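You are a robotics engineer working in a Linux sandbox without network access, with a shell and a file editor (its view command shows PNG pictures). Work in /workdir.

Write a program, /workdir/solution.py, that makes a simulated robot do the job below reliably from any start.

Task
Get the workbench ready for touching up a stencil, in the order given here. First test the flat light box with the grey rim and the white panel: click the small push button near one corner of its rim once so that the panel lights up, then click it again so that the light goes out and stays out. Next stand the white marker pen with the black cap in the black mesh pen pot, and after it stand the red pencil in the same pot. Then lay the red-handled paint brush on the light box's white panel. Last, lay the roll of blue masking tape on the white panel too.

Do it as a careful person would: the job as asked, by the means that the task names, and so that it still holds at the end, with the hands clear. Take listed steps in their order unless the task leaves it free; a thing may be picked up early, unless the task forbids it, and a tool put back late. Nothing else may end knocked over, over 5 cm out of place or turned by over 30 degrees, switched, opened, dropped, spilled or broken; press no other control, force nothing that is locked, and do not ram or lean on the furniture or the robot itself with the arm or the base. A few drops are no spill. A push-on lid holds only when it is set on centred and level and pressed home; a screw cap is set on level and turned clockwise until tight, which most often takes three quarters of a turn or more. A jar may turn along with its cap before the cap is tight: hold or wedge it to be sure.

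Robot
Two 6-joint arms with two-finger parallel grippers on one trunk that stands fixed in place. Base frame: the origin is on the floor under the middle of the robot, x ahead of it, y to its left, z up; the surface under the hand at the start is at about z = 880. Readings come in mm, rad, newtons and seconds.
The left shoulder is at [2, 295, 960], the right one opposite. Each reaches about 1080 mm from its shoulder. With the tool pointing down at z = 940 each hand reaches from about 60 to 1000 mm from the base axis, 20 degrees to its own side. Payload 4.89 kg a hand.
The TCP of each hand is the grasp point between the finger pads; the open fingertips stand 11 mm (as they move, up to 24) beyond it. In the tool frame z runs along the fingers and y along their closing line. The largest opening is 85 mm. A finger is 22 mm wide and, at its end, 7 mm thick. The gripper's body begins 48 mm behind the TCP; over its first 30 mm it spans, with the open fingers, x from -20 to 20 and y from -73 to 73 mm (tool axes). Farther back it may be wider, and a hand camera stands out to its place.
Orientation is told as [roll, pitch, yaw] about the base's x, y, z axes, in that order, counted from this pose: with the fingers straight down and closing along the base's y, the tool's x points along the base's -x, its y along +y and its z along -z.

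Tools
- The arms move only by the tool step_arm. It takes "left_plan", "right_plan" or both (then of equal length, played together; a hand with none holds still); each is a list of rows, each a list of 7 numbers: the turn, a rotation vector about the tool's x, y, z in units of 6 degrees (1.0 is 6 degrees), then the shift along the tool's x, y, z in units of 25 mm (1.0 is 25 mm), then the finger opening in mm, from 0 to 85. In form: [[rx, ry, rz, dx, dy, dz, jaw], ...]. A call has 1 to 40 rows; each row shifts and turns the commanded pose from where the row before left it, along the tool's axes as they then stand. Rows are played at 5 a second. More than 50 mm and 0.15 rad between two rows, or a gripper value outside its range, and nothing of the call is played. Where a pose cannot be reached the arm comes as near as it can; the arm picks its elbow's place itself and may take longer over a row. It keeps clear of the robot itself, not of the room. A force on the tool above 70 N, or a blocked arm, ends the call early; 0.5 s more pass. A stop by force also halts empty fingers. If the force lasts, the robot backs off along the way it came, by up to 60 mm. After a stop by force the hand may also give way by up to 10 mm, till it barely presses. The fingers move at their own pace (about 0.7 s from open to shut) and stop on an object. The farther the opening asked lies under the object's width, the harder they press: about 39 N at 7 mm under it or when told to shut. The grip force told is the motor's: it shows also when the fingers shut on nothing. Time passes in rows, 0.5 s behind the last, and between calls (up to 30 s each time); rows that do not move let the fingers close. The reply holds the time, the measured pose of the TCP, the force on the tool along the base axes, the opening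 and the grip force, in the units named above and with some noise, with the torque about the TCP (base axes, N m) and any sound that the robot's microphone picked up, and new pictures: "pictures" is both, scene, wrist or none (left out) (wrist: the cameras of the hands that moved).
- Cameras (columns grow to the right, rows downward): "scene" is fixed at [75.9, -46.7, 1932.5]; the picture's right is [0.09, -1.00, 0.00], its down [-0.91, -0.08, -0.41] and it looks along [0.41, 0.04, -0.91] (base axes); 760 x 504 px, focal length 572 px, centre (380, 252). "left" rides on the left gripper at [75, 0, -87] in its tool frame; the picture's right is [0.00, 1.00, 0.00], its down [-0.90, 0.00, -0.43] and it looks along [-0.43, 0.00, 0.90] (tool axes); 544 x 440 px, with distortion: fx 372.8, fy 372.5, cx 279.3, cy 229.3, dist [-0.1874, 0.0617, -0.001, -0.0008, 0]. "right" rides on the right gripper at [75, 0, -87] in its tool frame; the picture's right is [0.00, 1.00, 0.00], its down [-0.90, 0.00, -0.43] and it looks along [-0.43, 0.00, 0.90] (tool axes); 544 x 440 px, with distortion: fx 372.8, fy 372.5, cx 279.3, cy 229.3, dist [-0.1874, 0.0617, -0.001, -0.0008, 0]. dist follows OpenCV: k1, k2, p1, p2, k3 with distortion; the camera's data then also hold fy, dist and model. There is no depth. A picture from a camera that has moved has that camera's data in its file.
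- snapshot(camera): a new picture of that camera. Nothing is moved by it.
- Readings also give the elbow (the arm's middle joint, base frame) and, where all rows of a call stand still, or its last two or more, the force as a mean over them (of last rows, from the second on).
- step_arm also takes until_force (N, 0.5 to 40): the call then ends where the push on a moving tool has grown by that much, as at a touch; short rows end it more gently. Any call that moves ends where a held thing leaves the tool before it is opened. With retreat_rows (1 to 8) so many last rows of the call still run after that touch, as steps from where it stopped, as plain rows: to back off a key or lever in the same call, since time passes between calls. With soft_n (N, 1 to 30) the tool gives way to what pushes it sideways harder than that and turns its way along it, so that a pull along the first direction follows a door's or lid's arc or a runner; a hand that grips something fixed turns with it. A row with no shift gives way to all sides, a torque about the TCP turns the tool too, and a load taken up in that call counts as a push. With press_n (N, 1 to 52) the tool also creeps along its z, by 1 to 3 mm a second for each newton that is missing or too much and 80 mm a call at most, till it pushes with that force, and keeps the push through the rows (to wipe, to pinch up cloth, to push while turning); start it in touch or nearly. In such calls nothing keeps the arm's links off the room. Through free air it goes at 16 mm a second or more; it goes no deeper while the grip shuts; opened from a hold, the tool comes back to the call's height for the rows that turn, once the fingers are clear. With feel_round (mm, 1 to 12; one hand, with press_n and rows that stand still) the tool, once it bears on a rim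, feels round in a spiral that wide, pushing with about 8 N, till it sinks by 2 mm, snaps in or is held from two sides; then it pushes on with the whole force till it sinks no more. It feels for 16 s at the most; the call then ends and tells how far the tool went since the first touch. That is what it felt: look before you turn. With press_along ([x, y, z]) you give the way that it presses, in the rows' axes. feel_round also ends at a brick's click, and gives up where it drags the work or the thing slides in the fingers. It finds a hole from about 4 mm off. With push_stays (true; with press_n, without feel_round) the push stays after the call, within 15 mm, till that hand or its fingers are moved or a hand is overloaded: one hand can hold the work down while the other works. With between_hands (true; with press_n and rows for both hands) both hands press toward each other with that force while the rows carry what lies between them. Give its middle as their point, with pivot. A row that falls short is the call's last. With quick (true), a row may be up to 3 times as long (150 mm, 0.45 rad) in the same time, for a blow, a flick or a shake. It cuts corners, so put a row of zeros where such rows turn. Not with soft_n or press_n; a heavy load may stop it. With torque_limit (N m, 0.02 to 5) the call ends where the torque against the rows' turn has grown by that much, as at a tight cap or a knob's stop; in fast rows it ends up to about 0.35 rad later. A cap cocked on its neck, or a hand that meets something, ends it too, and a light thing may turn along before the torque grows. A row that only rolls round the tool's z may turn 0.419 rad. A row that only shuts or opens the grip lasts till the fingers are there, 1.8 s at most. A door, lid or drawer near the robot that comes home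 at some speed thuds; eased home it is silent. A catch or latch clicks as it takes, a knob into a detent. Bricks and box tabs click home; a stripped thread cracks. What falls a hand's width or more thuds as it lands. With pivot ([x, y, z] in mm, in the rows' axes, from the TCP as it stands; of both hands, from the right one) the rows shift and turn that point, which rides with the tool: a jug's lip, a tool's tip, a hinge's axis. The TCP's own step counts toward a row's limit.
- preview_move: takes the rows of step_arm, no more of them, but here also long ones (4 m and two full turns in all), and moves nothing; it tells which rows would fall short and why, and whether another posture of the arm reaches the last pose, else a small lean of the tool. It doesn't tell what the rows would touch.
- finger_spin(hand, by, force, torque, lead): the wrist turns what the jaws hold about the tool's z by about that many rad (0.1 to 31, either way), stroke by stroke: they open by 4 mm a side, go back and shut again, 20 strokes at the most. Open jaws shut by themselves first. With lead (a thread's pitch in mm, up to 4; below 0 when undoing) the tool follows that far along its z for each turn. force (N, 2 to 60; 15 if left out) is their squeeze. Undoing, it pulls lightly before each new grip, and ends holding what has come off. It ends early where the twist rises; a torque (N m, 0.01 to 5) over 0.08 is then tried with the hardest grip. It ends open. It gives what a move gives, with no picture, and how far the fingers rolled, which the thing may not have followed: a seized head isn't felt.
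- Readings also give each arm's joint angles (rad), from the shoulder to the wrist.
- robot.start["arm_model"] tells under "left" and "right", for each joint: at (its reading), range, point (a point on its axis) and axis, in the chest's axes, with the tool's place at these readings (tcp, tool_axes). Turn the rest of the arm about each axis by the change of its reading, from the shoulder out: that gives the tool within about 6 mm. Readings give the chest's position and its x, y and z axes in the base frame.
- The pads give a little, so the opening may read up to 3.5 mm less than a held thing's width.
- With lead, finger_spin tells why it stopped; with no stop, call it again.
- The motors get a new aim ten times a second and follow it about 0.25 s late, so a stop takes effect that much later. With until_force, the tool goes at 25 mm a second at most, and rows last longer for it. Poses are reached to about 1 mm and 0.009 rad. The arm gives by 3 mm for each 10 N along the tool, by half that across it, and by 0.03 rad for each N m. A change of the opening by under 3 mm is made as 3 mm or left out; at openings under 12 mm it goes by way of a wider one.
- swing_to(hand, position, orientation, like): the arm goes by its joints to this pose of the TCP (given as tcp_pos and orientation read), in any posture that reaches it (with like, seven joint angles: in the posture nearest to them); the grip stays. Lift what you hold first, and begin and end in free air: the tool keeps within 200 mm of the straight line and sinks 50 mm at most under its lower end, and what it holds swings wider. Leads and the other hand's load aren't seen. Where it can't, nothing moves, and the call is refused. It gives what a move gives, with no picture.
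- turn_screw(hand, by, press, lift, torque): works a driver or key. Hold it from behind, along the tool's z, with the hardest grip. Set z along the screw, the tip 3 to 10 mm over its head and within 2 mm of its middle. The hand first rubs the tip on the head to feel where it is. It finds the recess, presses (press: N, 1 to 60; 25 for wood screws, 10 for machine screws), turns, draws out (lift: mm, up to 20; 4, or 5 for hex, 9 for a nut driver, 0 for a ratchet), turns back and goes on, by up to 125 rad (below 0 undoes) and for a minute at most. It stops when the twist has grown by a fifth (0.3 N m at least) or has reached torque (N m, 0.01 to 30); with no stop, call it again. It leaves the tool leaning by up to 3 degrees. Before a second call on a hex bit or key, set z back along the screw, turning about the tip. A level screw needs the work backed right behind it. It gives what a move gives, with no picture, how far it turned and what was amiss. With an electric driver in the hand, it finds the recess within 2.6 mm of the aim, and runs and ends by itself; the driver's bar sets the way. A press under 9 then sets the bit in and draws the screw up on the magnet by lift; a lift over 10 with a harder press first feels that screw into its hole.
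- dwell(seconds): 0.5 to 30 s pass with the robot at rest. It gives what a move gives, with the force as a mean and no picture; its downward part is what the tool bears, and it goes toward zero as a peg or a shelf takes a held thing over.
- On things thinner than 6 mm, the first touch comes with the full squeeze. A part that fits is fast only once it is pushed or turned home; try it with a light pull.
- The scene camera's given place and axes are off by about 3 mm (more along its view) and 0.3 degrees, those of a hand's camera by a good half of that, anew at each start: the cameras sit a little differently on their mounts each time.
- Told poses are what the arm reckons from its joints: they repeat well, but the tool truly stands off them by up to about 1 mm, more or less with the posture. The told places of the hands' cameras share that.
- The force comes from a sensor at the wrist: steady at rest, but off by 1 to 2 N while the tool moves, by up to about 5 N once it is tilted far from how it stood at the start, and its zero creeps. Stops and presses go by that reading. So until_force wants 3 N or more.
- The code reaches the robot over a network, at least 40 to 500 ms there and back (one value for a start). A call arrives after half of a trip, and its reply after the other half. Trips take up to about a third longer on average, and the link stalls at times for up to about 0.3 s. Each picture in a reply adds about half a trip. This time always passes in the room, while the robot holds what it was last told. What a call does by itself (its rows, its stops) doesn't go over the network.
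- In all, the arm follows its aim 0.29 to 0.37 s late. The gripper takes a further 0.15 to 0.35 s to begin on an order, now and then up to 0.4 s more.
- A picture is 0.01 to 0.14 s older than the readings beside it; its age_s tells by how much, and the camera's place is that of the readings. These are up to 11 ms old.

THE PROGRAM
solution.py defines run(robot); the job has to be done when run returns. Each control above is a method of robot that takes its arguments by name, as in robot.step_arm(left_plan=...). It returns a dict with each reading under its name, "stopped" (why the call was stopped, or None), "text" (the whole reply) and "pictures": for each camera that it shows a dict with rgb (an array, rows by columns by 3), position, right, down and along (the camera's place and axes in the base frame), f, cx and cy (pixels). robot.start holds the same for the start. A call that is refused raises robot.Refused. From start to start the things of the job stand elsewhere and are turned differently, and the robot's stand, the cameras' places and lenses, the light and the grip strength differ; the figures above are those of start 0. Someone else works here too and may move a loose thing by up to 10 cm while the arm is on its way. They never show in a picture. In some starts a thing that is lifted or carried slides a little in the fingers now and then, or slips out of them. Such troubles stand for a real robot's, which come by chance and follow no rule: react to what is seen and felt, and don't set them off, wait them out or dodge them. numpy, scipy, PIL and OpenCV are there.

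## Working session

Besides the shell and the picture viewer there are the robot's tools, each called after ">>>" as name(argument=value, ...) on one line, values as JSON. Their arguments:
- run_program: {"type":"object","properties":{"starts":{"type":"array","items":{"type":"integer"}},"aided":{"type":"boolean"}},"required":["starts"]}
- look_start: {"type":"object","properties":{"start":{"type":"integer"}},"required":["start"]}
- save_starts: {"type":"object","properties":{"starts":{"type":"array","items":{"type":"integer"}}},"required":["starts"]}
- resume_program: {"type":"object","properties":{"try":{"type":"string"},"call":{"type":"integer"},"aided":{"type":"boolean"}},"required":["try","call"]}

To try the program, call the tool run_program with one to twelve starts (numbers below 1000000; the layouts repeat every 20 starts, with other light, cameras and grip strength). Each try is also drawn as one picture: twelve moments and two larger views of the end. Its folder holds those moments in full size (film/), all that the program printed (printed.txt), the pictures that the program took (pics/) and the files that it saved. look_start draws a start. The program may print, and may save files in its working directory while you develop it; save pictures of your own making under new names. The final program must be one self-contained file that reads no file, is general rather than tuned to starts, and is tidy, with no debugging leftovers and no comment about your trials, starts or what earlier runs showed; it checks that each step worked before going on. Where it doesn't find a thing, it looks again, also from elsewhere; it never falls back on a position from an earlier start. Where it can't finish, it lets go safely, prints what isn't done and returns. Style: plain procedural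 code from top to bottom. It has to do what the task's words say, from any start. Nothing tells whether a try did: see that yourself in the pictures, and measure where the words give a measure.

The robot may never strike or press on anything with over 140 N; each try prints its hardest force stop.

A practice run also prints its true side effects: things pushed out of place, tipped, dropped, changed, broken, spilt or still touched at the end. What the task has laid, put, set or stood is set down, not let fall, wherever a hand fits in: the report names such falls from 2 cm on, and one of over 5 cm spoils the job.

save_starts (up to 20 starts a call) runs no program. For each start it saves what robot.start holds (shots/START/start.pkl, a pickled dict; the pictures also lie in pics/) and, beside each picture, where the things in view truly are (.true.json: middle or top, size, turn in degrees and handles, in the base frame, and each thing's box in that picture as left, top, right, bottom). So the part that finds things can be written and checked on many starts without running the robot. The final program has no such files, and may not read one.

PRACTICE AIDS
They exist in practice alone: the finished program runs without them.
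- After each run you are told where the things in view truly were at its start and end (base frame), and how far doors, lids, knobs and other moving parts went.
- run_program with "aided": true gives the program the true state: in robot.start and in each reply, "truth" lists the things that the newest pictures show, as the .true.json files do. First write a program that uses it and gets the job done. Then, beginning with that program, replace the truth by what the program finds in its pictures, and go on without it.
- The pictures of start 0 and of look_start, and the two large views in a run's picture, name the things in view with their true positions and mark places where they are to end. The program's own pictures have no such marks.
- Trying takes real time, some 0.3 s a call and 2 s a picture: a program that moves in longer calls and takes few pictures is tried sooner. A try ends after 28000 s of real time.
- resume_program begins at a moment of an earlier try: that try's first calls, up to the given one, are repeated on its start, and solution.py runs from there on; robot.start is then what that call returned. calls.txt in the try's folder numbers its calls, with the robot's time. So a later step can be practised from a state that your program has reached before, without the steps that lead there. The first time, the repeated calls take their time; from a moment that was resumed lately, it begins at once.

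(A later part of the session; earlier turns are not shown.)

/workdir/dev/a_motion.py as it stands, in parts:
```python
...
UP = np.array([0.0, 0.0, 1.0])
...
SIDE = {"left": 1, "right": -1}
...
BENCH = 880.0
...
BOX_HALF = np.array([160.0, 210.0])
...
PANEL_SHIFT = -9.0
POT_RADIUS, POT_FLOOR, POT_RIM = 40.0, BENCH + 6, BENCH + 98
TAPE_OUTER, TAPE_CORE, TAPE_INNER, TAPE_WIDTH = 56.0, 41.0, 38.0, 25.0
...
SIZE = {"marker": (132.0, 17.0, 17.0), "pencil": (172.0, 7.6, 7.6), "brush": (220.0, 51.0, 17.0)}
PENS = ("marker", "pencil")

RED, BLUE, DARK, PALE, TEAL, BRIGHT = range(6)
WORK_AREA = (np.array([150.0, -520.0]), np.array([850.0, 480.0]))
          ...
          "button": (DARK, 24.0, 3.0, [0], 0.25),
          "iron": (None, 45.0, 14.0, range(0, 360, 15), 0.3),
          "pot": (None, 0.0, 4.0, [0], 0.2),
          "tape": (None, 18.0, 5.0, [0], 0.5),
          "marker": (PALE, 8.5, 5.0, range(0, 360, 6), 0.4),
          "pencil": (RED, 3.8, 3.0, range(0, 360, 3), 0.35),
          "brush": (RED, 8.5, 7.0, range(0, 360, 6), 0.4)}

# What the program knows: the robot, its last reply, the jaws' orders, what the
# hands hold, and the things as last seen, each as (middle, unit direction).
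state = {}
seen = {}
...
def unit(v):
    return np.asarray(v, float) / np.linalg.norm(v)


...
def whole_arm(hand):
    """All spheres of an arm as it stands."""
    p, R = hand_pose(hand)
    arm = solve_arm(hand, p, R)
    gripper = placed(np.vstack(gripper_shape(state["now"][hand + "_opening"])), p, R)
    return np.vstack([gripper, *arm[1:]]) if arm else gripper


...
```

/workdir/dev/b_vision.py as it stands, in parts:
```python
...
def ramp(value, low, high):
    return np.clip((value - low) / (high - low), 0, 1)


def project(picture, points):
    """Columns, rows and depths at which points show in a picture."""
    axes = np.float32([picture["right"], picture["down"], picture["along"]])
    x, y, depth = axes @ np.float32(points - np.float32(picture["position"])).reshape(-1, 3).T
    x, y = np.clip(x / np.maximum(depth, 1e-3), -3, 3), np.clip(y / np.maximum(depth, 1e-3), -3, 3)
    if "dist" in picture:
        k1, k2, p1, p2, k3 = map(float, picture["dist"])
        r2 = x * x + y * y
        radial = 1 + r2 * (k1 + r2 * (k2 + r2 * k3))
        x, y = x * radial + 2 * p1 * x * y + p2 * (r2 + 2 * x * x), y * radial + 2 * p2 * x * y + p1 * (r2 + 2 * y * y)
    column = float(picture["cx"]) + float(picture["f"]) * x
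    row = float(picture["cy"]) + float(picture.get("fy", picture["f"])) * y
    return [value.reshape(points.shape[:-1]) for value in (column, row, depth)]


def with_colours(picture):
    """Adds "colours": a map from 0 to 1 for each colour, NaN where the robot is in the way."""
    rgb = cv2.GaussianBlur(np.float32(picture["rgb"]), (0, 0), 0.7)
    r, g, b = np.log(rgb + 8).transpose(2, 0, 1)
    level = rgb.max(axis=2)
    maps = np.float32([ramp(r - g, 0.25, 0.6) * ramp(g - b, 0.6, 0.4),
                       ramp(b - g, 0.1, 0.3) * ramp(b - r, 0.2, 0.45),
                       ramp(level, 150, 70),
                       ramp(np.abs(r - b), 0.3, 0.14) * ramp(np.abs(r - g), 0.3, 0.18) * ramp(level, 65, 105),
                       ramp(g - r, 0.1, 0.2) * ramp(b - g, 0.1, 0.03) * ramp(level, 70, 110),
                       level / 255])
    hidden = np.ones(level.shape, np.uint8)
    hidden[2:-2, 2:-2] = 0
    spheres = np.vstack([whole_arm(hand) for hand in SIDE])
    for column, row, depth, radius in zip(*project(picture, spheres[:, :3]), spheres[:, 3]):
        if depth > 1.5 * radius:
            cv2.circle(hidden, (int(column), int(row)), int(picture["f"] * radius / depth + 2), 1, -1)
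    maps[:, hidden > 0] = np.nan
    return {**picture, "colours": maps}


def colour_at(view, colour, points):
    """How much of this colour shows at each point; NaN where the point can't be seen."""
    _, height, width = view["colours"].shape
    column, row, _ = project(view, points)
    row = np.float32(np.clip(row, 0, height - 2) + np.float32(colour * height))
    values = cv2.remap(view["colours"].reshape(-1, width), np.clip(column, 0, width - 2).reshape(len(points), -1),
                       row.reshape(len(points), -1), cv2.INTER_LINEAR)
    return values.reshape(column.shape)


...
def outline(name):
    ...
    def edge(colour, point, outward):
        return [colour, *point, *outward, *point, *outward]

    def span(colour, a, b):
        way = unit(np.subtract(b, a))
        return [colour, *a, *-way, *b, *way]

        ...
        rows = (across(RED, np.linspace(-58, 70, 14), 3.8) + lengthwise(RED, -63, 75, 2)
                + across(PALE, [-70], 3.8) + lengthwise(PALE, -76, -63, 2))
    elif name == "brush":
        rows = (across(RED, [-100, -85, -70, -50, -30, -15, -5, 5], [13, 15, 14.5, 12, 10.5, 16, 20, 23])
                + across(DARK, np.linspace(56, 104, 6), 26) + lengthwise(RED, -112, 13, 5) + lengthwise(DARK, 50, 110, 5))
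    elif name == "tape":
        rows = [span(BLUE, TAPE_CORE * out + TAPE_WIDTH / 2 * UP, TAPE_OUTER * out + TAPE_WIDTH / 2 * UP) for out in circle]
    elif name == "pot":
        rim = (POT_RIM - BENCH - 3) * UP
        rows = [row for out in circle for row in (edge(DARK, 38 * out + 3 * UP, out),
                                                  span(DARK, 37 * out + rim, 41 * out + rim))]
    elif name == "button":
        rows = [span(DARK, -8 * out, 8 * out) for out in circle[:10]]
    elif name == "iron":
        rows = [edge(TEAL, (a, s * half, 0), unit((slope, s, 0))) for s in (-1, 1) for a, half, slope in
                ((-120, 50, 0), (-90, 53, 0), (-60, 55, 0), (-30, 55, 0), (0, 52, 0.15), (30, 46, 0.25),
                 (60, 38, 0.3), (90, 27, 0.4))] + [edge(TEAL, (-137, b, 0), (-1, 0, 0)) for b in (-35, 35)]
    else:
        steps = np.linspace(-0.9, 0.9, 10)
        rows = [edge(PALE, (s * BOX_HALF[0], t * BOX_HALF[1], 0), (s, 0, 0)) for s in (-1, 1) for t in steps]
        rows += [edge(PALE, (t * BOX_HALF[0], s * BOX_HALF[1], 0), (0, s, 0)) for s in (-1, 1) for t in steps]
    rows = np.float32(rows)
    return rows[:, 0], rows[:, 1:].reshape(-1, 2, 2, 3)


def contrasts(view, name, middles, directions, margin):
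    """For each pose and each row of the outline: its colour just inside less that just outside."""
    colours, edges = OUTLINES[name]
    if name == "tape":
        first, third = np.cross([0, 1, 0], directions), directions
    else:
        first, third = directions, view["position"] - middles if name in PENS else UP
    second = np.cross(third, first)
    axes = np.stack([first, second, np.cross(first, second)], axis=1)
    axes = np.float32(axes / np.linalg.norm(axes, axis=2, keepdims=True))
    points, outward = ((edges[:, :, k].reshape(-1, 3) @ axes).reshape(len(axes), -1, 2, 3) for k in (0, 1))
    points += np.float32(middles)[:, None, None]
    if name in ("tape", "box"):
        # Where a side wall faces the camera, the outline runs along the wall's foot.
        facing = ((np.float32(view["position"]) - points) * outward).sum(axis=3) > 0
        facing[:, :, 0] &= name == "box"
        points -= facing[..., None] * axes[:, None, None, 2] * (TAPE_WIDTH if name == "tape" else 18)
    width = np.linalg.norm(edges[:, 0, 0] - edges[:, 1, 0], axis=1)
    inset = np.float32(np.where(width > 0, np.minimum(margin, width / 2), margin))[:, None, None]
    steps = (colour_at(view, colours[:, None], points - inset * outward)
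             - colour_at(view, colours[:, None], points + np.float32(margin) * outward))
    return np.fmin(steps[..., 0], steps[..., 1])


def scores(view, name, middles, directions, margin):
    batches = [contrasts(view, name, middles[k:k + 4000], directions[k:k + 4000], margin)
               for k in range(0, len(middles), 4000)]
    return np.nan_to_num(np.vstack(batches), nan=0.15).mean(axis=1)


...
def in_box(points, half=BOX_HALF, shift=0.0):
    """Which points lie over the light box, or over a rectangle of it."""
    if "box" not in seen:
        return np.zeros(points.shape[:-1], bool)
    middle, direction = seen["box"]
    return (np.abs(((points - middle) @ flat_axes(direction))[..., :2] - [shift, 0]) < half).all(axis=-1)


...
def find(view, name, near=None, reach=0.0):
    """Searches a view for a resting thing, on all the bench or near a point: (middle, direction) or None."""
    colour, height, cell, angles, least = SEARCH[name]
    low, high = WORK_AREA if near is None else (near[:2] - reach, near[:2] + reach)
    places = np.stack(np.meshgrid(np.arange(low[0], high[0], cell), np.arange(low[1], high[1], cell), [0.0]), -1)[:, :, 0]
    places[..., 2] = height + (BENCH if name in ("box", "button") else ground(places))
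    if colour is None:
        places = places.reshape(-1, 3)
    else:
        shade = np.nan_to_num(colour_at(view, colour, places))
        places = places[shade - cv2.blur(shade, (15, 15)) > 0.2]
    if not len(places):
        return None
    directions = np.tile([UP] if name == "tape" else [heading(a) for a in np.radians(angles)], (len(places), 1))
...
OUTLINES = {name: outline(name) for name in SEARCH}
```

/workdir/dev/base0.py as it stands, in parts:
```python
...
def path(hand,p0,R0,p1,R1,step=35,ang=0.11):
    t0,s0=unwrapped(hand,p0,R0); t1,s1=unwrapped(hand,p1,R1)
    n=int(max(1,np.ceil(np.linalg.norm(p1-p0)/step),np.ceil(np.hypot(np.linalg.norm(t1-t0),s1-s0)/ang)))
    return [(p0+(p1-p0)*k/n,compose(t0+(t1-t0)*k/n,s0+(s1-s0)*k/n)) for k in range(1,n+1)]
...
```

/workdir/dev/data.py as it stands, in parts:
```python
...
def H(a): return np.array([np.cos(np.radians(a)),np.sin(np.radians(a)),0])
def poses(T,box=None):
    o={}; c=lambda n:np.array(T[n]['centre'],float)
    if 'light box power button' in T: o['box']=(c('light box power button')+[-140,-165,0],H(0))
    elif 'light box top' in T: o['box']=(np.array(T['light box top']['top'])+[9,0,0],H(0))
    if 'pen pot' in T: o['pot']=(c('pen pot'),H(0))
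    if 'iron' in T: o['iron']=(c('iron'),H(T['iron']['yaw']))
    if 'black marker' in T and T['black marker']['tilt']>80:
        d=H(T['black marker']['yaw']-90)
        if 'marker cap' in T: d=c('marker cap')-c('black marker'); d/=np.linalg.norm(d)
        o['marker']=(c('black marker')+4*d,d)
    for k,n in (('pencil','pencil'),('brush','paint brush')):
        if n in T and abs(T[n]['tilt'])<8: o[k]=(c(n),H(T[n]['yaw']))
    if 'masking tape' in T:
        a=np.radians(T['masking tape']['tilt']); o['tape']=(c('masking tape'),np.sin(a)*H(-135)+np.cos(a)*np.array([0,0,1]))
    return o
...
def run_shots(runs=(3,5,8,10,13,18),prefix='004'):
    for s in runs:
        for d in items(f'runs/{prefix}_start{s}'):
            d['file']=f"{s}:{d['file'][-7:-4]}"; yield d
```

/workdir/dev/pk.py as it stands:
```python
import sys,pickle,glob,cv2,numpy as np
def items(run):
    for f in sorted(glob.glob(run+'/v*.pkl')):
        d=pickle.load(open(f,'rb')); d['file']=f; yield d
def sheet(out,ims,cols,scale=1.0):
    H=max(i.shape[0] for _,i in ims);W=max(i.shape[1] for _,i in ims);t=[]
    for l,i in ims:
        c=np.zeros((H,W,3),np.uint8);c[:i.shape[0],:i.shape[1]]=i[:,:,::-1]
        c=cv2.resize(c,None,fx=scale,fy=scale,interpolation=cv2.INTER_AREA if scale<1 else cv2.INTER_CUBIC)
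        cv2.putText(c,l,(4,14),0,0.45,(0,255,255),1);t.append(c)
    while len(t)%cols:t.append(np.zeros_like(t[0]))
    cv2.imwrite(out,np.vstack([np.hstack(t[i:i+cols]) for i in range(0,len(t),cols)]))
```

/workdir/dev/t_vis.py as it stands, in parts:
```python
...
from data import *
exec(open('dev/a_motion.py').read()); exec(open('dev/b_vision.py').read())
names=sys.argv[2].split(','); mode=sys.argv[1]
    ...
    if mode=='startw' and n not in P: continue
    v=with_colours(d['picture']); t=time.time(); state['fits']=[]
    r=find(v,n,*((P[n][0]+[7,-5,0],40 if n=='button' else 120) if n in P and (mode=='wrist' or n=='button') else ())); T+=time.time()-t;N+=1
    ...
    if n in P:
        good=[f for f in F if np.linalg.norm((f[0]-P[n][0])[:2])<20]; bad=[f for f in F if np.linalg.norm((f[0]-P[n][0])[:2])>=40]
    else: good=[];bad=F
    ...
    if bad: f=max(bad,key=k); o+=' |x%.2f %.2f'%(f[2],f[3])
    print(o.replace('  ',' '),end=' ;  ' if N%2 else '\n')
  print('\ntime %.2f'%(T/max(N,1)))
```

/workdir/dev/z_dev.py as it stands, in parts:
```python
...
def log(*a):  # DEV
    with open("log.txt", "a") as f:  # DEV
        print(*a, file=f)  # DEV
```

View /workdir/dev/s.png

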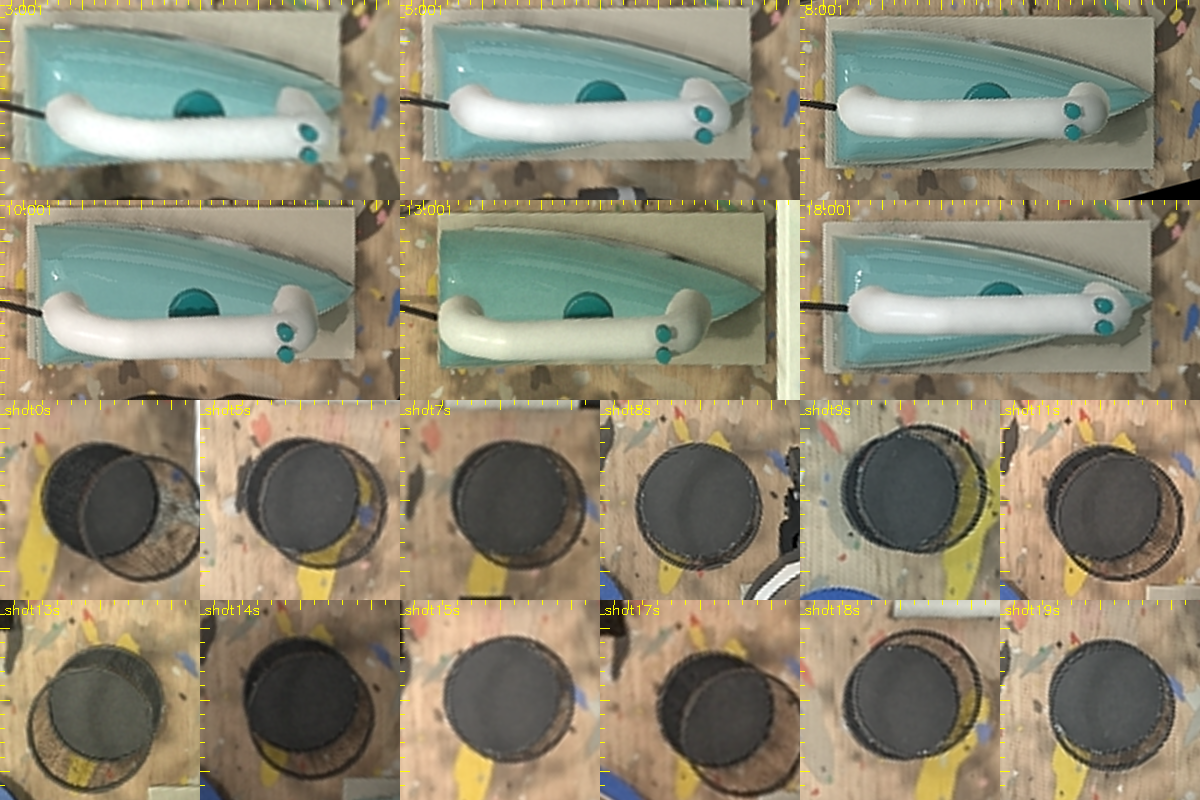

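```bash
cd /workdir && python3 - <<'E'
s=open('dev/b_vision.py').read()
old=s[s.index('def with_colours'):s.index('    hidden = np.ones')]
new='''def balance(camera, picture, rgb, hidden):
    """Gains for red, green and blue that give the bench's wood its usual colour."""
    points = grid(*WORK_AREA, 6.0).reshape(-1, 3) + BENCH * UP
    if "box" in seen:
        points = points[in_box(points, BENCH_HALF, BENCH_SHIFT) & ~in_box(points, BOX_HALF + 15)]
    else:
        points = points[np.abs(points[:, 0] - 330) < 90]
    column, row, _ = project(picture, points)
    pixels = np.int32(np.clip(row, 0, len(rgb) - 1)), np.int32(np.clip(column, 0, rgb.shape[1] - 1))
    colours = rgb[pixels][hidden[pixels] == 0]
    r, g, b = np.log(colours + 8).T
    wood = colours[(colours[:, 0] > 70) & (np.abs(r - g - 0.15) < 0.25) & (np.abs(g - b - 0.22) < 0.17)]
    if len(wood) < 150:
        return state["tint"][camera]
    gains = WOOD / np.median(wood, axis=0)
    state["tint"][camera] = gains / gains.mean()
    return state["tint"][camera] * np.clip(gains.mean(), 0.8, 1.5)


def with_colours(camera, picture):
    """Adds "colours": a map from 0 to 1 for each colour, NaN where the robot is in the way."""
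    rgb = cv2.GaussianBlur(np.float32(picture["rgb"]), (0, 0), 0.7)
'''
s=s.replace(old,new)
old=s[s.index('    hidden = np.ones'):s.index('def colour_at')]
new='''    hidden = np.ones(rgb.shape[:2], np.uint8)
    hidden[2:-2, 2:-2] = 0
    spheres = np.vstack([whole_arm(hand) for hand in SIDE])
    for column, row, depth, radius in zip(*project(picture, spheres[:, :3]), spheres[:, 3]):
        if depth > 1.5 * radius:
            cv2.circle(hidden, (int(column), int(row)), int(picture["f"] * radius / depth + 2), 1, -1)
    rgb = rgb * np.float32(balance(camera, picture, rgb, hidden))
    r, g, b = np.log(rgb + 8).transpose(2, 0, 1)
    level = rgb.max(axis=2)
    maps = np.float32([ramp(r - g, 0.25, 0.6) * ramp(g - b, 0.6, 0.4),
                       ramp(b - g, 0.1, 0.3) * ramp(b - r, 0.2, 0.45),
                       ramp(level, 150, 80),
                       ramp(np.abs(r - b), 0.3, 0.14) * ramp(np.abs(r - g), 0.3, 0.18) * ramp(level, 70, 110),
                       ramp(g - r, 0.1, 0.2) * ramp(b - g, 0.1, 0.03) * ramp(level, 70, 110),
                       level / 255])
    maps[:, hidden > 0] = np.nan
    return {**picture, "colours": maps}


'''
s=s.replace(old,new)
s=s.replace('''def project(''','''def grid(low, high, step):
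    """Level points from low to high, as rows by columns by 3."""
    return np.stack(np.meshgrid(np.arange(low[0], high[0], step), np.arange(low[1], high[1], step), [0.0]), -1)[:, :, 0]


def project(''',1)
s=s.replace('''    places = np.stack(np.meshgrid(np.arange(low[0], high[0], cell), np.arange(low[1], high[1], cell), [0.0]), -1)[:, :, 0]
''','''    places = grid(low, high, cell)
''')
s=s.replace('''        rows = [row for out in circle for row in (edge(DARK, 38 * out + 3 * UP, out),
                                                  span(DARK, 37 * out + rim, 41 * out + rim))]
''','''        rows = ([span(DARK, 3 * UP - 39 * out, 3 * UP + 39 * out) for out in circle]
                + [span(DARK, 38 * out + rim, 41 * out + rim) for out in circle])
''')
s=s.replace('''((-120, 50, 0), (-90, 53, 0), (-60, 55, 0), (-30, 55, 0), (0, 52, 0.15), (30, 46, 0.25),
                 (60, 38, 0.3), (90, 27, 0.4))] + [edge(TEAL, (-137, b, 0), (-1, 0, 0)) for b in (-35, 35)]''','''((-125, 55, 0), (-90, 55, 0), (-55, 53, 0.1), (-20, 49, 0.15), (15, 42, 0.2), (50, 34, 0.3),
                 (85, 22, 0.35), (120, 8, 0.4))] + [edge(TEAL, (-138, b, 0), (-1, 0, 0)) for b in (-40, -25, 25, 40)]''')
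open('dev/b_vision.py','w').write(s)
s=open('dev/a_motion.py').read()
s=s.replace('''RED, BLUE, DARK''','''WOOD = np.array([182.0, 155.0, 127.0])
RED, BLUE, DARK''')
s=s.replace('''POT_RADIUS, POT_FLOOR''','''BENCH_HALF, BENCH_SHIFT = np.array([310.0, 700.0]), -95.0
POT_RADIUS, POT_FLOOR''',1)
s=s.replace('"iron": (None, 45.0, 14.0, range(0, 360, 15), 0.3)','"iron": (None, 20.0, 12.0, range(0, 360, 10), 0.3)')
s=s.replace('"tape": (None, 18.0,','"tape": (None, 22.0,')
open('dev/a_motion.py','w').write(s)
s=open('dev/t_vis.py').read()
s=s.replace("v=with_colours(d['picture'])","state['tint']={d['camera']:np.ones(3)}; v=with_colours(d['camera'],d['picture'])")
s=s.replace("""    print(o.replace('  ',' '),end=' ;  ' if N%2 else '\\n')
  print('\\ntime %.2f'%(T/max(N,1)))""","""    if len(sys.argv)>3 or ' ok ' not in o: print(o)
    if good: G.append([np.linalg.norm((max(good,key=k)[0]-P[n][0])[:2]),np.degrees(np.arccos(np.clip(max(good,key=k)[1]@P[n][1],-1,1))),*max(good,key=k)[2:]])
    if bad and max(bad,key=k)[3]>0.4: f=max(bad,key=k); B.append((round(float(f[2]),2),round(float(f[3]),2),d['file'],(f[0]-P['box'][0])[:2].round().tolist() if 'box' in P else None))
  G=np.array(G); print('N',N,'time %.2f'%(T/max(N,1)),'err',np.percentile(G[:,0],[50,100]).round(1),'ang',np.percentile(G[:,1],[50,100]).round(1),'contrast',np.sort(G[:,2])[[0,1,2,len(G)//2]].round(2),'share',G[:,3].min().round(2))
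  print('  false',sorted(B)[::-1][:5])""")
s=s.replace("T=0;N=0","T=0;N=0;G=[];B=[]")
open('dev/t_vis.py','w').write(s)
s=open('dev/data.py').read()
s=s.replace("H(T['iron']['yaw'])","H(T['iron']['yaw']+180)")
open('dev/data.py','w').write(s)
E
python3 dev/t_vis.py start box,iron,pot,tape,marker,pencil,brush
```

```text
== box
N 20 time 0.49 err [ 4.5 11.1] ang [0.3 0.7] contrast [0.62 0.64 0.66 0.8 ] share 0.57
  false [(0.6, 0.72, 'shot10s', [-1.0, -55.0]), (0.51, 0.78, 'shot9s', [2.0, 87.0]), (0.49, 0.88, 'shot15s', [0.0, 90.0]), (0.46, 0.95, 'shot14s', [-1.0, 43.0]), (0.45, 0.95, 'shot8s', [-3.0, -51.0])]
== iron
shot0s WRONG e[ 3.8 10.9] a2.6 c0.93 s0.25 |x0.59 0.45
shot3s --  |x0.87 0.15
shot4s --  |x1.00 0.05
shot8s --  |x0.60 0.25
shot17s WRONG e[-6.1  7.4] a158.5 c0.48 s1.00 |x0.38 1.00
shot18s -- e[8.6 8. ] a0.7 c0.86 s0.35
shot19s WRONG  |x0.55 1.00
N 20 time 0.41 err [10.3 19.6] ang [  0.7 160. ] contrast [0.47 0.48 0.53 0.71] share 0.25
  false [(0.59, 0.45, 'shot0s', [-161.0, 435.0]), (0.57, 0.6, 'shot16s', [-160.0, 440.0]), (0.56, 0.6, 'shot1s', [-140.0, 345.0]), (0.55, 1.0, 'shot19s', [-69.0, 349.0]), (0.47, 0.7, 'shot2s', [-158.0, 438.0])]
== pot
shot0s -- e[-1.9 -1.1] a0.0 c0.26 s1.00 |x0.59 0.30
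shot5s -- e[ 1.5 -2.8] a0.0 c0.27 s1.00 |x1.00 0.20
shot7s WRONG  |x0.53 0.62
shot8s WRONG  |x0.33 0.70
shot13s WRONG  |x0.43 0.68
shot14s -- e[-0.2 -4.3] a0.0 c0.21 s1.00 |x0.54 0.33
shot15s WRONG  |x0.77 0.55
shot16s --  |x0.45 0.25
shot17s WRONG e[10.7  6.4] a0.0 c0.34 s1.00 |x0.42 0.82
shot19s WRONG  |x0.30 0.53
N 20 time 0.24 err [ 3.4 12.5] ang [0. 0.] contrast [0.21 0.26 0.27 0.34] share 0.88
  false [(0.77, 0.55, 'shot15s', [-335.0, -299.0]), (0.53, 0.62, 'shot7s', [-330.0, -298.0]), (0.43, 0.68, 'shot13s', [-374.0, 440.0]), (0.42, 0.82, 'shot17s', [-333.0, -326.0]), (0.42, 0.45, 'shot9s', [-19.0, -271.0])]
== tape
N 20 time 0.15 err [ 4.1 14.2] ang [ 8.9 24.2] contrast [0.96 0.96 0.98 1.  ] share 0.65
  false []
== marker
N 20 time 0.44 err [ 4.2 12.4] ang [0.2 0.6] contrast [0.89 0.89 0.89 0.93] share 1.0
  false [(0.88, 0.44, 'shot13s', [88.0, -273.0]), (0.75, 0.83, 'shot1s', [-158.0, 360.0]), (0.59, 0.78, 'shot7s', [-210.0, 339.0]), (0.57, 1.0, 'shot4s', [-274.0, 112.0]), (0.55, 1.0, 'shot12s', [-270.0, 113.0])]
== pencil
N 20 time 0.24 err [ 4.2 10. ] ang [0.3 1.4] contrast [0.57 0.62 0.65 0.91] share 0.47
  false [(0.79, 0.42, 'shot1s', [-191.0, -138.0]), (0.63, 1.0, 'shot19s', [-269.0, 45.0]), (0.58, 0.79, 'shot11s', [-268.0, 50.0]), (0.44, 1.0, 'shot4s', [-272.0, -118.0]), (0.42, 1.0, 'shot18s', [-223.0, 46.0])]
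== brush
N 20 time 0.06 err [ 3.4 11.3] ang [0.3 1. ] contrast [0.68 0.73 0.76 0.87] share 0.89
  false [(0.79, 0.44, 'shot15s', [-14.0, 514.0]), (0.5, 0.56, 'shot10s', [-239.0, 492.0]), (0.43, 0.67, 'shot14s', [-242.0, 486.0]), (0.38, 1.0, 'shot19s', [-261.0, 37.0]), (0.38, 1.0, 'shot13s', [-382.0, 522.0])]
```

```bash
cd /workdir && python3 - <<'E'
s=open('dev/b_vision.py').read()
s=s.replace("    return np.fmin(steps[..., 0], steps[..., 1])","    return steps.min(axis=2)")
old=s[s.index("        rim = (POT_RIM - BENCH - 3) * UP"):s.index('    elif name == "button"')]
s=s.replace(old,'''        rows = ([edge(DARK, POT_RADIUS * out + (POT_RIM - BENCH) * UP, out) for out in circle]
                + [[DARK, *-38 * out, *-4 * out, *38 * out, *4 * out] for out in circle])
''')
old=s[s.index('    if name in ("tape", "box"):'):s.index('    width = np.linalg.norm(edges')]
s=s.replace(old,'''    if name in WALLS:
        # Where a side wall faces the camera, the outline runs along the wall's foot.
        facing = ((np.float32(view["position"]) - points) * outward).sum(axis=3) > 0
        outer = np.linalg.norm(edges[:, :, 0], axis=2) > TAPE_OUTER
        points -= (facing & outer)[..., None] * axes[:, None, None, 2] * WALLS[name]
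''')
open('dev/b_vision.py','w').write(s)
s=open('dev/a_motion.py').read()
s=s.replace('''
# What the program knows''','''WALLS = {"box": 18.0, "pot": 96.0, "tape": TAPE_WIDTH}

# What the program knows''',1).replace('0.4)}\n\nWALLS','0.4)}\nWALLS')
s=s.replace('range(0, 360, 6), 0.4),\n          "pencil"','range(0, 360, 6), 0.62),\n          "pencil"')
open('dev/a_motion.py','w').write(s)
E
cat > dev/ov.py <<'E'
def overlay(view,name,fit,im=None,col=(255,0,255)):
    if im is None: im=view['rgb'].copy()
    m,d=fit[:2]; colours,edges=OUTLINES[name]
    if name=='tape': first,third=np.cross([0,1,0],d),d
    else: first,third=d,(view['position']-m if name in PENS else UP)
    second=np.cross(third,first); A=np.stack([unit(first),unit(second),unit(np.cross(first,second))])
    P=edges[:,:,0].reshape(-1,3)@A+m; c,r,_=project(view,P)
    for x,y in zip(c,r): cv2.circle(im,(int(x*16),int(y*16)),20,col,-1,cv2.LINE_AA,4)
    return im
E
python3 dev/t_vis.py start pot,tape,marker,pencil,brush; python3 dev/t_vis.py rest box,iron,pot,pencil
```

```text
== pot
N 20 time 0.50 err [ 4.  13.3] ang [0. 0.] contrast [0.6  0.61 0.63 0.73] share 0.72
  false [(0.53, 1.0, 'shot4s', [-344.0, 137.0]), (0.53, 1.0, 'shot16s', [-340.0, 147.0]), (0.51, 1.0, 'shot12s', [-320.0, 44.0]), (0.5, 1.0, 'shot6s', [-350.0, -113.0]), (0.5, 1.0, 'shot3s', [-321.0, -113.0])]
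== tape
N 20 time 0.20 err [ 4.1 14.2] ang [ 8.3 29.6] contrast [0.96 0.98 0.98 1.  ] share 0.5
  false [(0.19, 0.5, 'shot10s', [-262.0, 343.0]), (0.15, 0.6, 'shot14s', [-269.0, 359.0])]
== marker
N 20 time 0.61 err [ 4.2 12.4] ang [0.2 0.6] contrast [0.89 0.89 0.89 0.93] share 1.0
  false [(0.61, 0.72, 'shot1s', [-111.0, 364.0]), (0.57, 1.0, 'shot4s', [-274.0, 112.0]), (0.55, 1.0, 'shot12s', [-270.0, 113.0]), (0.54, 1.0, 'shot8s', [-270.0, 115.0]), (0.54, 1.0, 'shot6s', [-268.0, 110.0])]
== pencil
N 20 time 0.33 err [ 4.2 10. ] ang [0.3 1.6] contrast [0.57 0.62 0.65 0.91] share 0.42
  false [(0.63, 1.0, 'shot19s', [-269.0, 45.0]), (0.58, 0.58, 'shot1s', [-195.0, -127.0]), (0.54, 0.74, 'shot11s', [-268.0, 50.0]), (0.44, 1.0, 'shot4s', [-272.0, -118.0]), (0.42, 1.0, 'shot18s', [-223.0, 46.0])]
== brush
N 20 time 0.07 err [ 3.4 11.3] ang [0.3 1.2] contrast [0.64 0.73 0.76 0.87] share 0.78
  false [(0.48, 0.5, 'shot12s', [-322.0, -136.0]), (0.45, 0.83, 'shot19s', [-261.0, 35.0]), (0.33, 1.0, 'shot2s', [-331.0, -25.0]), (0.33, 1.0, 'shot17s', [-247.0, 146.0]), (0.32, 1.0, 'shot1s', [-253.0, 142.0])]
== box
N 12 time 0.63 err [4.8 7.2] ang [0.2 0.8] contrast [0.63 0.65 0.66 0.84] share 0.68
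  false [(0.46, 0.95, '8:006', [-4.0, -51.0]), (0.45, 1.0, '8:001', [-4.0, 94.0]), (0.45, 0.93, '10:001', [0.0, 194.0]), (0.44, 1.0, '18:006', [0.0, 44.0]), (0.43, 1.0, '3:006', [-44.0, 0.0])]
== iron
N 12 time 0.58 err [ 8.1 14.2] ang [0.7 1.7] contrast [0.53 0.54 0.54 0.57] share 1.0
  false [(0.46, 1.0, '3:001', [-116.0, 346.0]), (0.45, 1.0, '3:006', [-116.0, 347.0]), (0.39, 1.0, '18:001', [-136.0, 346.0]), (0.37, 1.0, '18:006', [-129.0, 347.0]), (0.35, 1.0, '8:006', [-130.0, 346.0])]
== pot
N 12 time 0.38 err [2.9 4.8] ang [0. 0.] contrast [0.52 0.53 0.59 0.7 ] share 1.0
  false [(0.5, 1.0, '5:006', [-351.0, -100.0]), (0.5, 1.0, '5:001', [-351.0, -100.0]), (0.5, 1.0, '3:006', [-322.0, -113.0]), (0.5, 1.0, '3:001', [-321.0, -113.0]), (0.5, 1.0, '10:006', [-342.0, 46.0])]
== pencil
N 12 time 0.27 err [2.6 4.8] ang [0.3 0.9] contrast [0.57 0.58 0.64 0.95] share 0.68
  false [(0.42, 1.0, '18:006', [-223.0, 46.0]), (0.42, 1.0, '18:001', [-223.0, 46.0]), (0.42, 0.89, '13:006', [-219.0, -182.0]), (0.41, 0.89, '13:001', [-219.0, -182.0])]
```

```bash
cd /workdir && python3 - <<'E'
s=open('dev/b_vision.py').read()
old=s[s.index("        rows = ([edge(DARK, POT_RADIUS"):s.index('    elif name == "button"')]
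s=s.replace(old,'''        rim = (POT_RIM - BENCH) * UP
        rows = [span(DARK, rim - POT_RADIUS * out, rim + POT_RADIUS * out) for out in circle[:10]]
''')
old=s[s.index('    if name in WALLS:'):s.index('    return steps.min')]
s=s.replace(old,'''    inner = outer = points
    if name in WALLS:
        # Where a side wall faces the camera, the outline runs along the wall's foot.
        facing = ((np.float32(view["position"]) - points) * outward).sum(axis=3) > 0
        facing &= np.linalg.norm(edges[:, :, 0], axis=2) > TAPE_OUTER
        wall = axes[:, None, None, 2] * WALLS[name]
        outer = points - facing[..., None] * wall
        inner = points - wall - outward if name == "pot" else outer
    width = np.linalg.norm(edges[:, 0, 0] - edges[:, 1, 0], axis=1)
    inset = np.float32(np.where(width > 0, np.minimum(margin, width / 2), margin))[:, None, None]
    steps = (colour_at(view, colours[:, None], inner - inset * outward)
             - colour_at(view, colours[:, None], outer + np.float32(margin) * outward))
''')
s=s.replace('''        rows = [span(DARK, rim - POT_RADIUS * out, rim + POT_RADIUS * out) for out in circle[:10]]
''','''        rows = [span(DARK, rim - POT_RADIUS * out, rim + POT_RADIUS * out) for out in circle[:10]]
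        rows += [edge(DARK, rim + POT_RADIUS * out, out) for out in circle]
''')
open('dev/b_vision.py','w').write(s)
s=open('dev/t_vis.py').read()
s=s.replace("bad=[f for f in F if np.linalg.norm((f[0]-P[n][0])[:2])>=40]","bad=[f for f in F if np.linalg.norm((f[0]-P[n][0])[:2])>=40 and (n not in SIZE or abs(np.cross(f[0]-P[n][0],P[n][1])[2])>12)]")
open('dev/t_vis.py','w').write(s)
E
python3 dev/t_vis.py start pot,pencil,marker; python3 dev/t_vis.py rest pot; python3 dev/t_vis.py startw pot;  python3 dev/t_vis.py wrist button,box,marker,pencil,brush,tape v
```

```text
== pot
N 20 time 0.32 err [ 4.  12.8] ang [0. 0.] contrast [0.79 0.79 0.79 0.96] share 0.73
  false [(0.54, 0.87, 'shot13s', [-324.0, -293.0]), (0.49, 1.0, 'shot18s', [-336.0, -295.0]), (0.47, 1.0, 'shot16s', [-336.0, -289.0]), (0.46, 1.0, 'shot10s', [203.0, -193.0]), (0.45, 1.0, 'shot8s', [52.0, 243.0])]
== pencil
N 20 time 0.26 err [ 4.2 10. ] ang [0.3 1.6] contrast [0.57 0.62 0.65 0.91] share 0.42
  false []
== marker
N 20 time 0.49 err [ 4.2 12.4] ang [0.2 0.6] contrast [0.89 0.89 0.89 0.93] share 1.0
  false [(0.61, 0.72, 'shot1s', [-111.0, 364.0]), (0.52, 1.0, 'shot5s', [-409.0, 532.0]), (0.44, 1.0, 'shot9s', [-416.0, -134.0]), (0.43, 1.0, 'shot7s', [-54.0, 617.0]), (0.38, 1.0, 'shot13s', [-130.0, 380.0])]
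== pot
N 12 time 0.31 err [2.7 5.3] ang [0. 0.] contrast [0.76 0.77 0.82 0.87] share 1.0
  false [(0.5, 1.0, '10:001', [203.0, -193.0]), (0.49, 1.0, '18:006', [-336.0, -295.0]), (0.49, 1.0, '18:001', [-336.0, -295.0]), (0.49, 1.0, '10:006', [203.0, -193.0]), (0.39, 1.0, '5:006', [96.0, -270.0])]
== pot
shot0r WRONG  |x0.31 0.53
shot1r -- e[ 4.4 -5.8] a0.0 c0.90 s0.30 |x0.54 0.33
shot2r WRONG  |x0.31 0.73
shot3r --  |x0.94 0.13
shot4r -- e[-3.9  0.3] a0.0 c0.95 s0.33 |x0.30 0.80
shot6r -- e[-1.1 -2.5] a0.0 c0.90 s0.30 |x0.55 0.47
shot7r WRONG e[-3.1 -6.2] a0.0 c0.99 s0.30 |x0.59 0.73
shot8r WRONG  |x0.27 1.00
shot9r WRONG  |x0.32 0.60
shot9l WRONG  |x0.47 0.67
shot10r WRONG  |x0.26 1.00
shot10l WRONG  |x0.40 1.00
shot12r WRONG e[ 3.6 -5.5] a0.0 c0.98 s0.30 |x0.48 1.00
shot13r WRONG e[-0.4 -5.6] a0.0 c0.82 s0.40 |x0.48 1.00
shot14r WRONG  |x0.29 1.00
shot15l WRONG  |x0.42 1.00
shot16r --  |x1.00 0.13
shot16l WRONG  |x0.29 1.00
shot18r WRONG  |x0.29 1.00
shot18l WRONG e[ 4.6 -0.3] a0.0 c0.42 s0.20 |x0.38 1.00
N 40 time 0.39 err [2.2 7.3] ang [0. 0.] contrast [0.42 0.72 0.73 0.85] share 0.2
  false [(0.59, 0.73, 'shot7r', [-345.0, -295.0]), (0.55, 0.47, 'shot6r', [-337.0, -297.0]), (0.52, 1.0, 'shot8l', [53.0, 240.0]), (0.48, 1.0, 'shot13r', [-335.0, -295.0]), (0.48, 1.0, 'shot12r', [-334.0, -296.0])]
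== button
3:002 ok e[-0.1  0.6] a0.0 c1.00 s1.00 |x0.25 1.00
5:002 ok e[-1.9  0.6] a0.0 c1.00 s1.00 |x0.23 1.00
8:002 ok e[-0.7  0.2] a0.0 c1.00 s1.00 |x0.24 1.00
10:002 ok e[-1.3 -1.8] a0.0 c1.00 s1.00 |x0.23 1.00
13:002 ok e[-3.  -0.5] a0.0 c1.00 s1.00 |x0.23 1.00
18:002 ok e[-1.4  0.3] a0.0 c1.00 s1.00 |x0.24 1.00
N 6 time 0.03 err [1.7 3.1] ang [0. 0.] contrast [1. 1. 1. 1.] share 1.0
  false [(0.25, 1.0, '3:002', [161.0, 124.0]), (0.24, 1.0, '8:002', [161.0, 124.0]), (0.24, 1.0, '18:002', [160.0, 124.0]), (0.23, 1.0, '5:002', [159.0, 124.0]), (0.23, 1.0, '13:002', [159.0, 123.0])]
== box
3:002 -- e[-2.4 -1.6] a0.3 c0.86 s0.23 |x0.67 0.23
5:002 -- e[-5.7 -1.7] a0.1 c0.92 s0.25 |x0.49 0.30
8:002 -- e[-3.4 -2.4] a0.1 c0.85 s0.23 |x0.58 0.28
10:002 -- e[-4.  -4.6] a0.1 c0.92 s0.23 |x0.73 0.20
13:002 -- e[-6.1 -1.3] a0.4 c0.89 s0.23 |x0.48 0.35
18:002 -- e[-4.1 -2.4] a0.2 c0.88 s0.23 |x0.57 0.25
N 6 time 0.18 err [5.4 6.2] ang [0.2 0.4] contrast [0.85 0.86 0.88 0.89] share 0.22
  false []
== marker
3:007 ok e[ 0.5 -3. ] a0.7 c0.77 s1.00 |x0.46 0.61
5:007 ok e[-2.9  1.2] a0.2 c0.80 s1.00 |x0.45 0.67
8:007 ok e[0.4 0.5] a0.3 c0.91 s1.00
10:007 ok e[-0.8  1.7] a0.2 c0.76 s1.00 |x0.51 0.67
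13:007 ok e[1.2 2.9] a0.3 c0.83 s1.00
18:007 ok e[-1.7 -0.6] a0.6 c0.78 s1.00
N 6 time 0.11 err [2.5 3.2] ang [0.3 0.7] contrast [0.76 0.77 0.78 0.8 ] share 1.0
  false [(0.51, 0.67, '10:007', [-139.0, 129.0]), (0.46, 0.61, '3:007', [-137.0, 128.0]), (0.45, 0.67, '5:007', [-141.0, 130.0])]
== pencil
3:018 ok e[-2.3 -1.5] a0.1 c1.00 s1.00
5:018 ok e[-0.2  2.1] a0.5 c1.00 s0.95
8:018 ok e[-0.8 -0.3] a0.7 c0.89 s1.00
10:018 ok e[-0.9  1. ] a0.2 c0.90 s1.00
13:018 ok e[-1.   0.4] a0.5 c0.67 s1.00
18:018 ok e[-0.6  0.5] a0.6 c0.64 s1.00 |x0.54 0.79
N 6 time 0.14 err [1.2 2.8] ang [0.5 0.7] contrast [0.64 0.67 0.89 0.9 ] share 0.95
  false [(0.54, 0.79, '18:018', [-330.0, -122.0])]
== brush
3:029 ok e[ 2.3 -0.9] a0.2 c0.60 s1.00
5:029 ok e[-1.8 -3.4] a0.0 c0.61 s1.00
8:029 ok e[-0.6 -1.3] a0.1 c0.58 s1.00
8:033 ok e[-0.4 -1.5] a0.4 c0.58 s1.00
10:029 ok e[0.2 1.2] a0.5 c0.85 s1.00
13:029 ok e[-1.2  3.9] a0.5 c0.96 s1.00
18:029 ok e[-0.1 -3.1] a0.1 c0.59 s1.00
N 7 time 0.06 err [2.5 4.1] ang [0.2 0.5] contrast [0.58 0.58 0.59 0.6 ] share 1.0
  false []
== tape
3:035 ok e[ 2.1  0.5 -1.1] a10.5 c1.00 s0.90 |x0.29 0.35
5:035 ok e[-1.1  1.1 -0.4] a11.2 c1.00 s0.90 |x0.29 0.35
8:039 ok e[ 2.8  0.7 -4.1] a10.3 c1.00 s0.90 |x0.29 0.35
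10:035 ok e[-0.3 -1.7 -0.3] a12.5 c0.95 s0.95 |x0.25 0.40
13:035 ok e[-2.9 -0.1 -0.1] a12.4 c0.95 s0.95 |x0.25 0.40
18:035 ok e[-0.4  0.2  0.1] a12.2 c1.00 s0.90 |x0.25 0.40
N 6 time 0.08 err [2.  2.9] ang [11.7 12.5] contrast [0.95 0.95 1.   1.  ] share 0.9
  false []
```

```bash
cd /workdir && cat > /tmp/a.py <<'E'
import sys; sys.path.insert(0,'dev')
from data import *
exec(open('dev/a_motion.py').read()); exec(open('dev/b_vision.py').read()); exec(open('dev/ov.py').read())
ims=[]
for d in run_shots((3,8,18)):
    if d['camera']!='scene' and d['tag'] is None and d['names'] and d['names'][0] in('tape','brush'):
        n=d['names'][0]; P=poses(d['truth']); state['now']=d['now']; seen.clear(); state['tint']={d['camera']:np.ones(3)}
        v=with_colours(d['camera'],d['picture']); f=find(v,n,P[n][0],60)
        print(d['file'],n,f[1].round(2),P[n][1].round(2),contrasts(v,n,f[0][None],f[1][None],2.5).round(1)[0] if n=='brush' else '', scores(v,n,np.array([f[0],P[n][0]]),np.array([f[1],P[n][1]]),1.0))
        im=overlay(v,n,f); im[np.isnan(v['colours'][0])]//=2; ims.append((d['file'],overlay(v,n,P[n],im,(0,255,0))))
sheet('dev/s.png',ims[:6],3,0.9)
E
python3 /tmp/a.py
```

```text
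3:029 brush [ 0.16 -0.99  0.  ] [ 0.16 -0.99  0.  ] [1.  1.  1.  1.  1.  1.  1.  1.  0.  0.  0.  0.  0.  0.  1.  1.  0.5 0.3] [0.4888531  0.09109403]
3:035 tape [ 0.04 -0.19  0.98] [-0.13 -0.13  0.98]  [0.8746697  0.11861841]
8:029 brush [ 0.09 -1.    0.  ] [ 0.09 -1.    0.  ] [1.  1.  1.  1.  1.  1.  1.  1.  0.  0.  0.  0.  0.  0.  0.5 1.  0.5 0.8] [0.46013132 0.2180958 ]
8:033 brush [ 0.15 -0.99  0.  ] [ 0.16 -0.99  0.  ] [1.  1.  1.  1.  1.  0.9 1.  1.  0.4 0.  0.  0.  0.  0.  0.3 1.  0.8 0.2] [0.43624884 0.3679805 ]
8:039 tape [ 0.03 -0.19  0.98] [-0.15 -0.15  0.98]  [0.84535325 0.18424101]
18:029 brush [ 0.02 -1.    0.  ] [ 0.02 -1.    0.  ] [1.  1.  1.  1.  1.  1.  1.  1.  0.  0.  0.  0.  0.  0.  1.  1.  0.7 0. ] [0.50330204 0.29505423]
18:035 tape [ 0.03 -0.24  0.97] [-0.17 -0.17  0.97]  [0.8762566  0.25473398]
```

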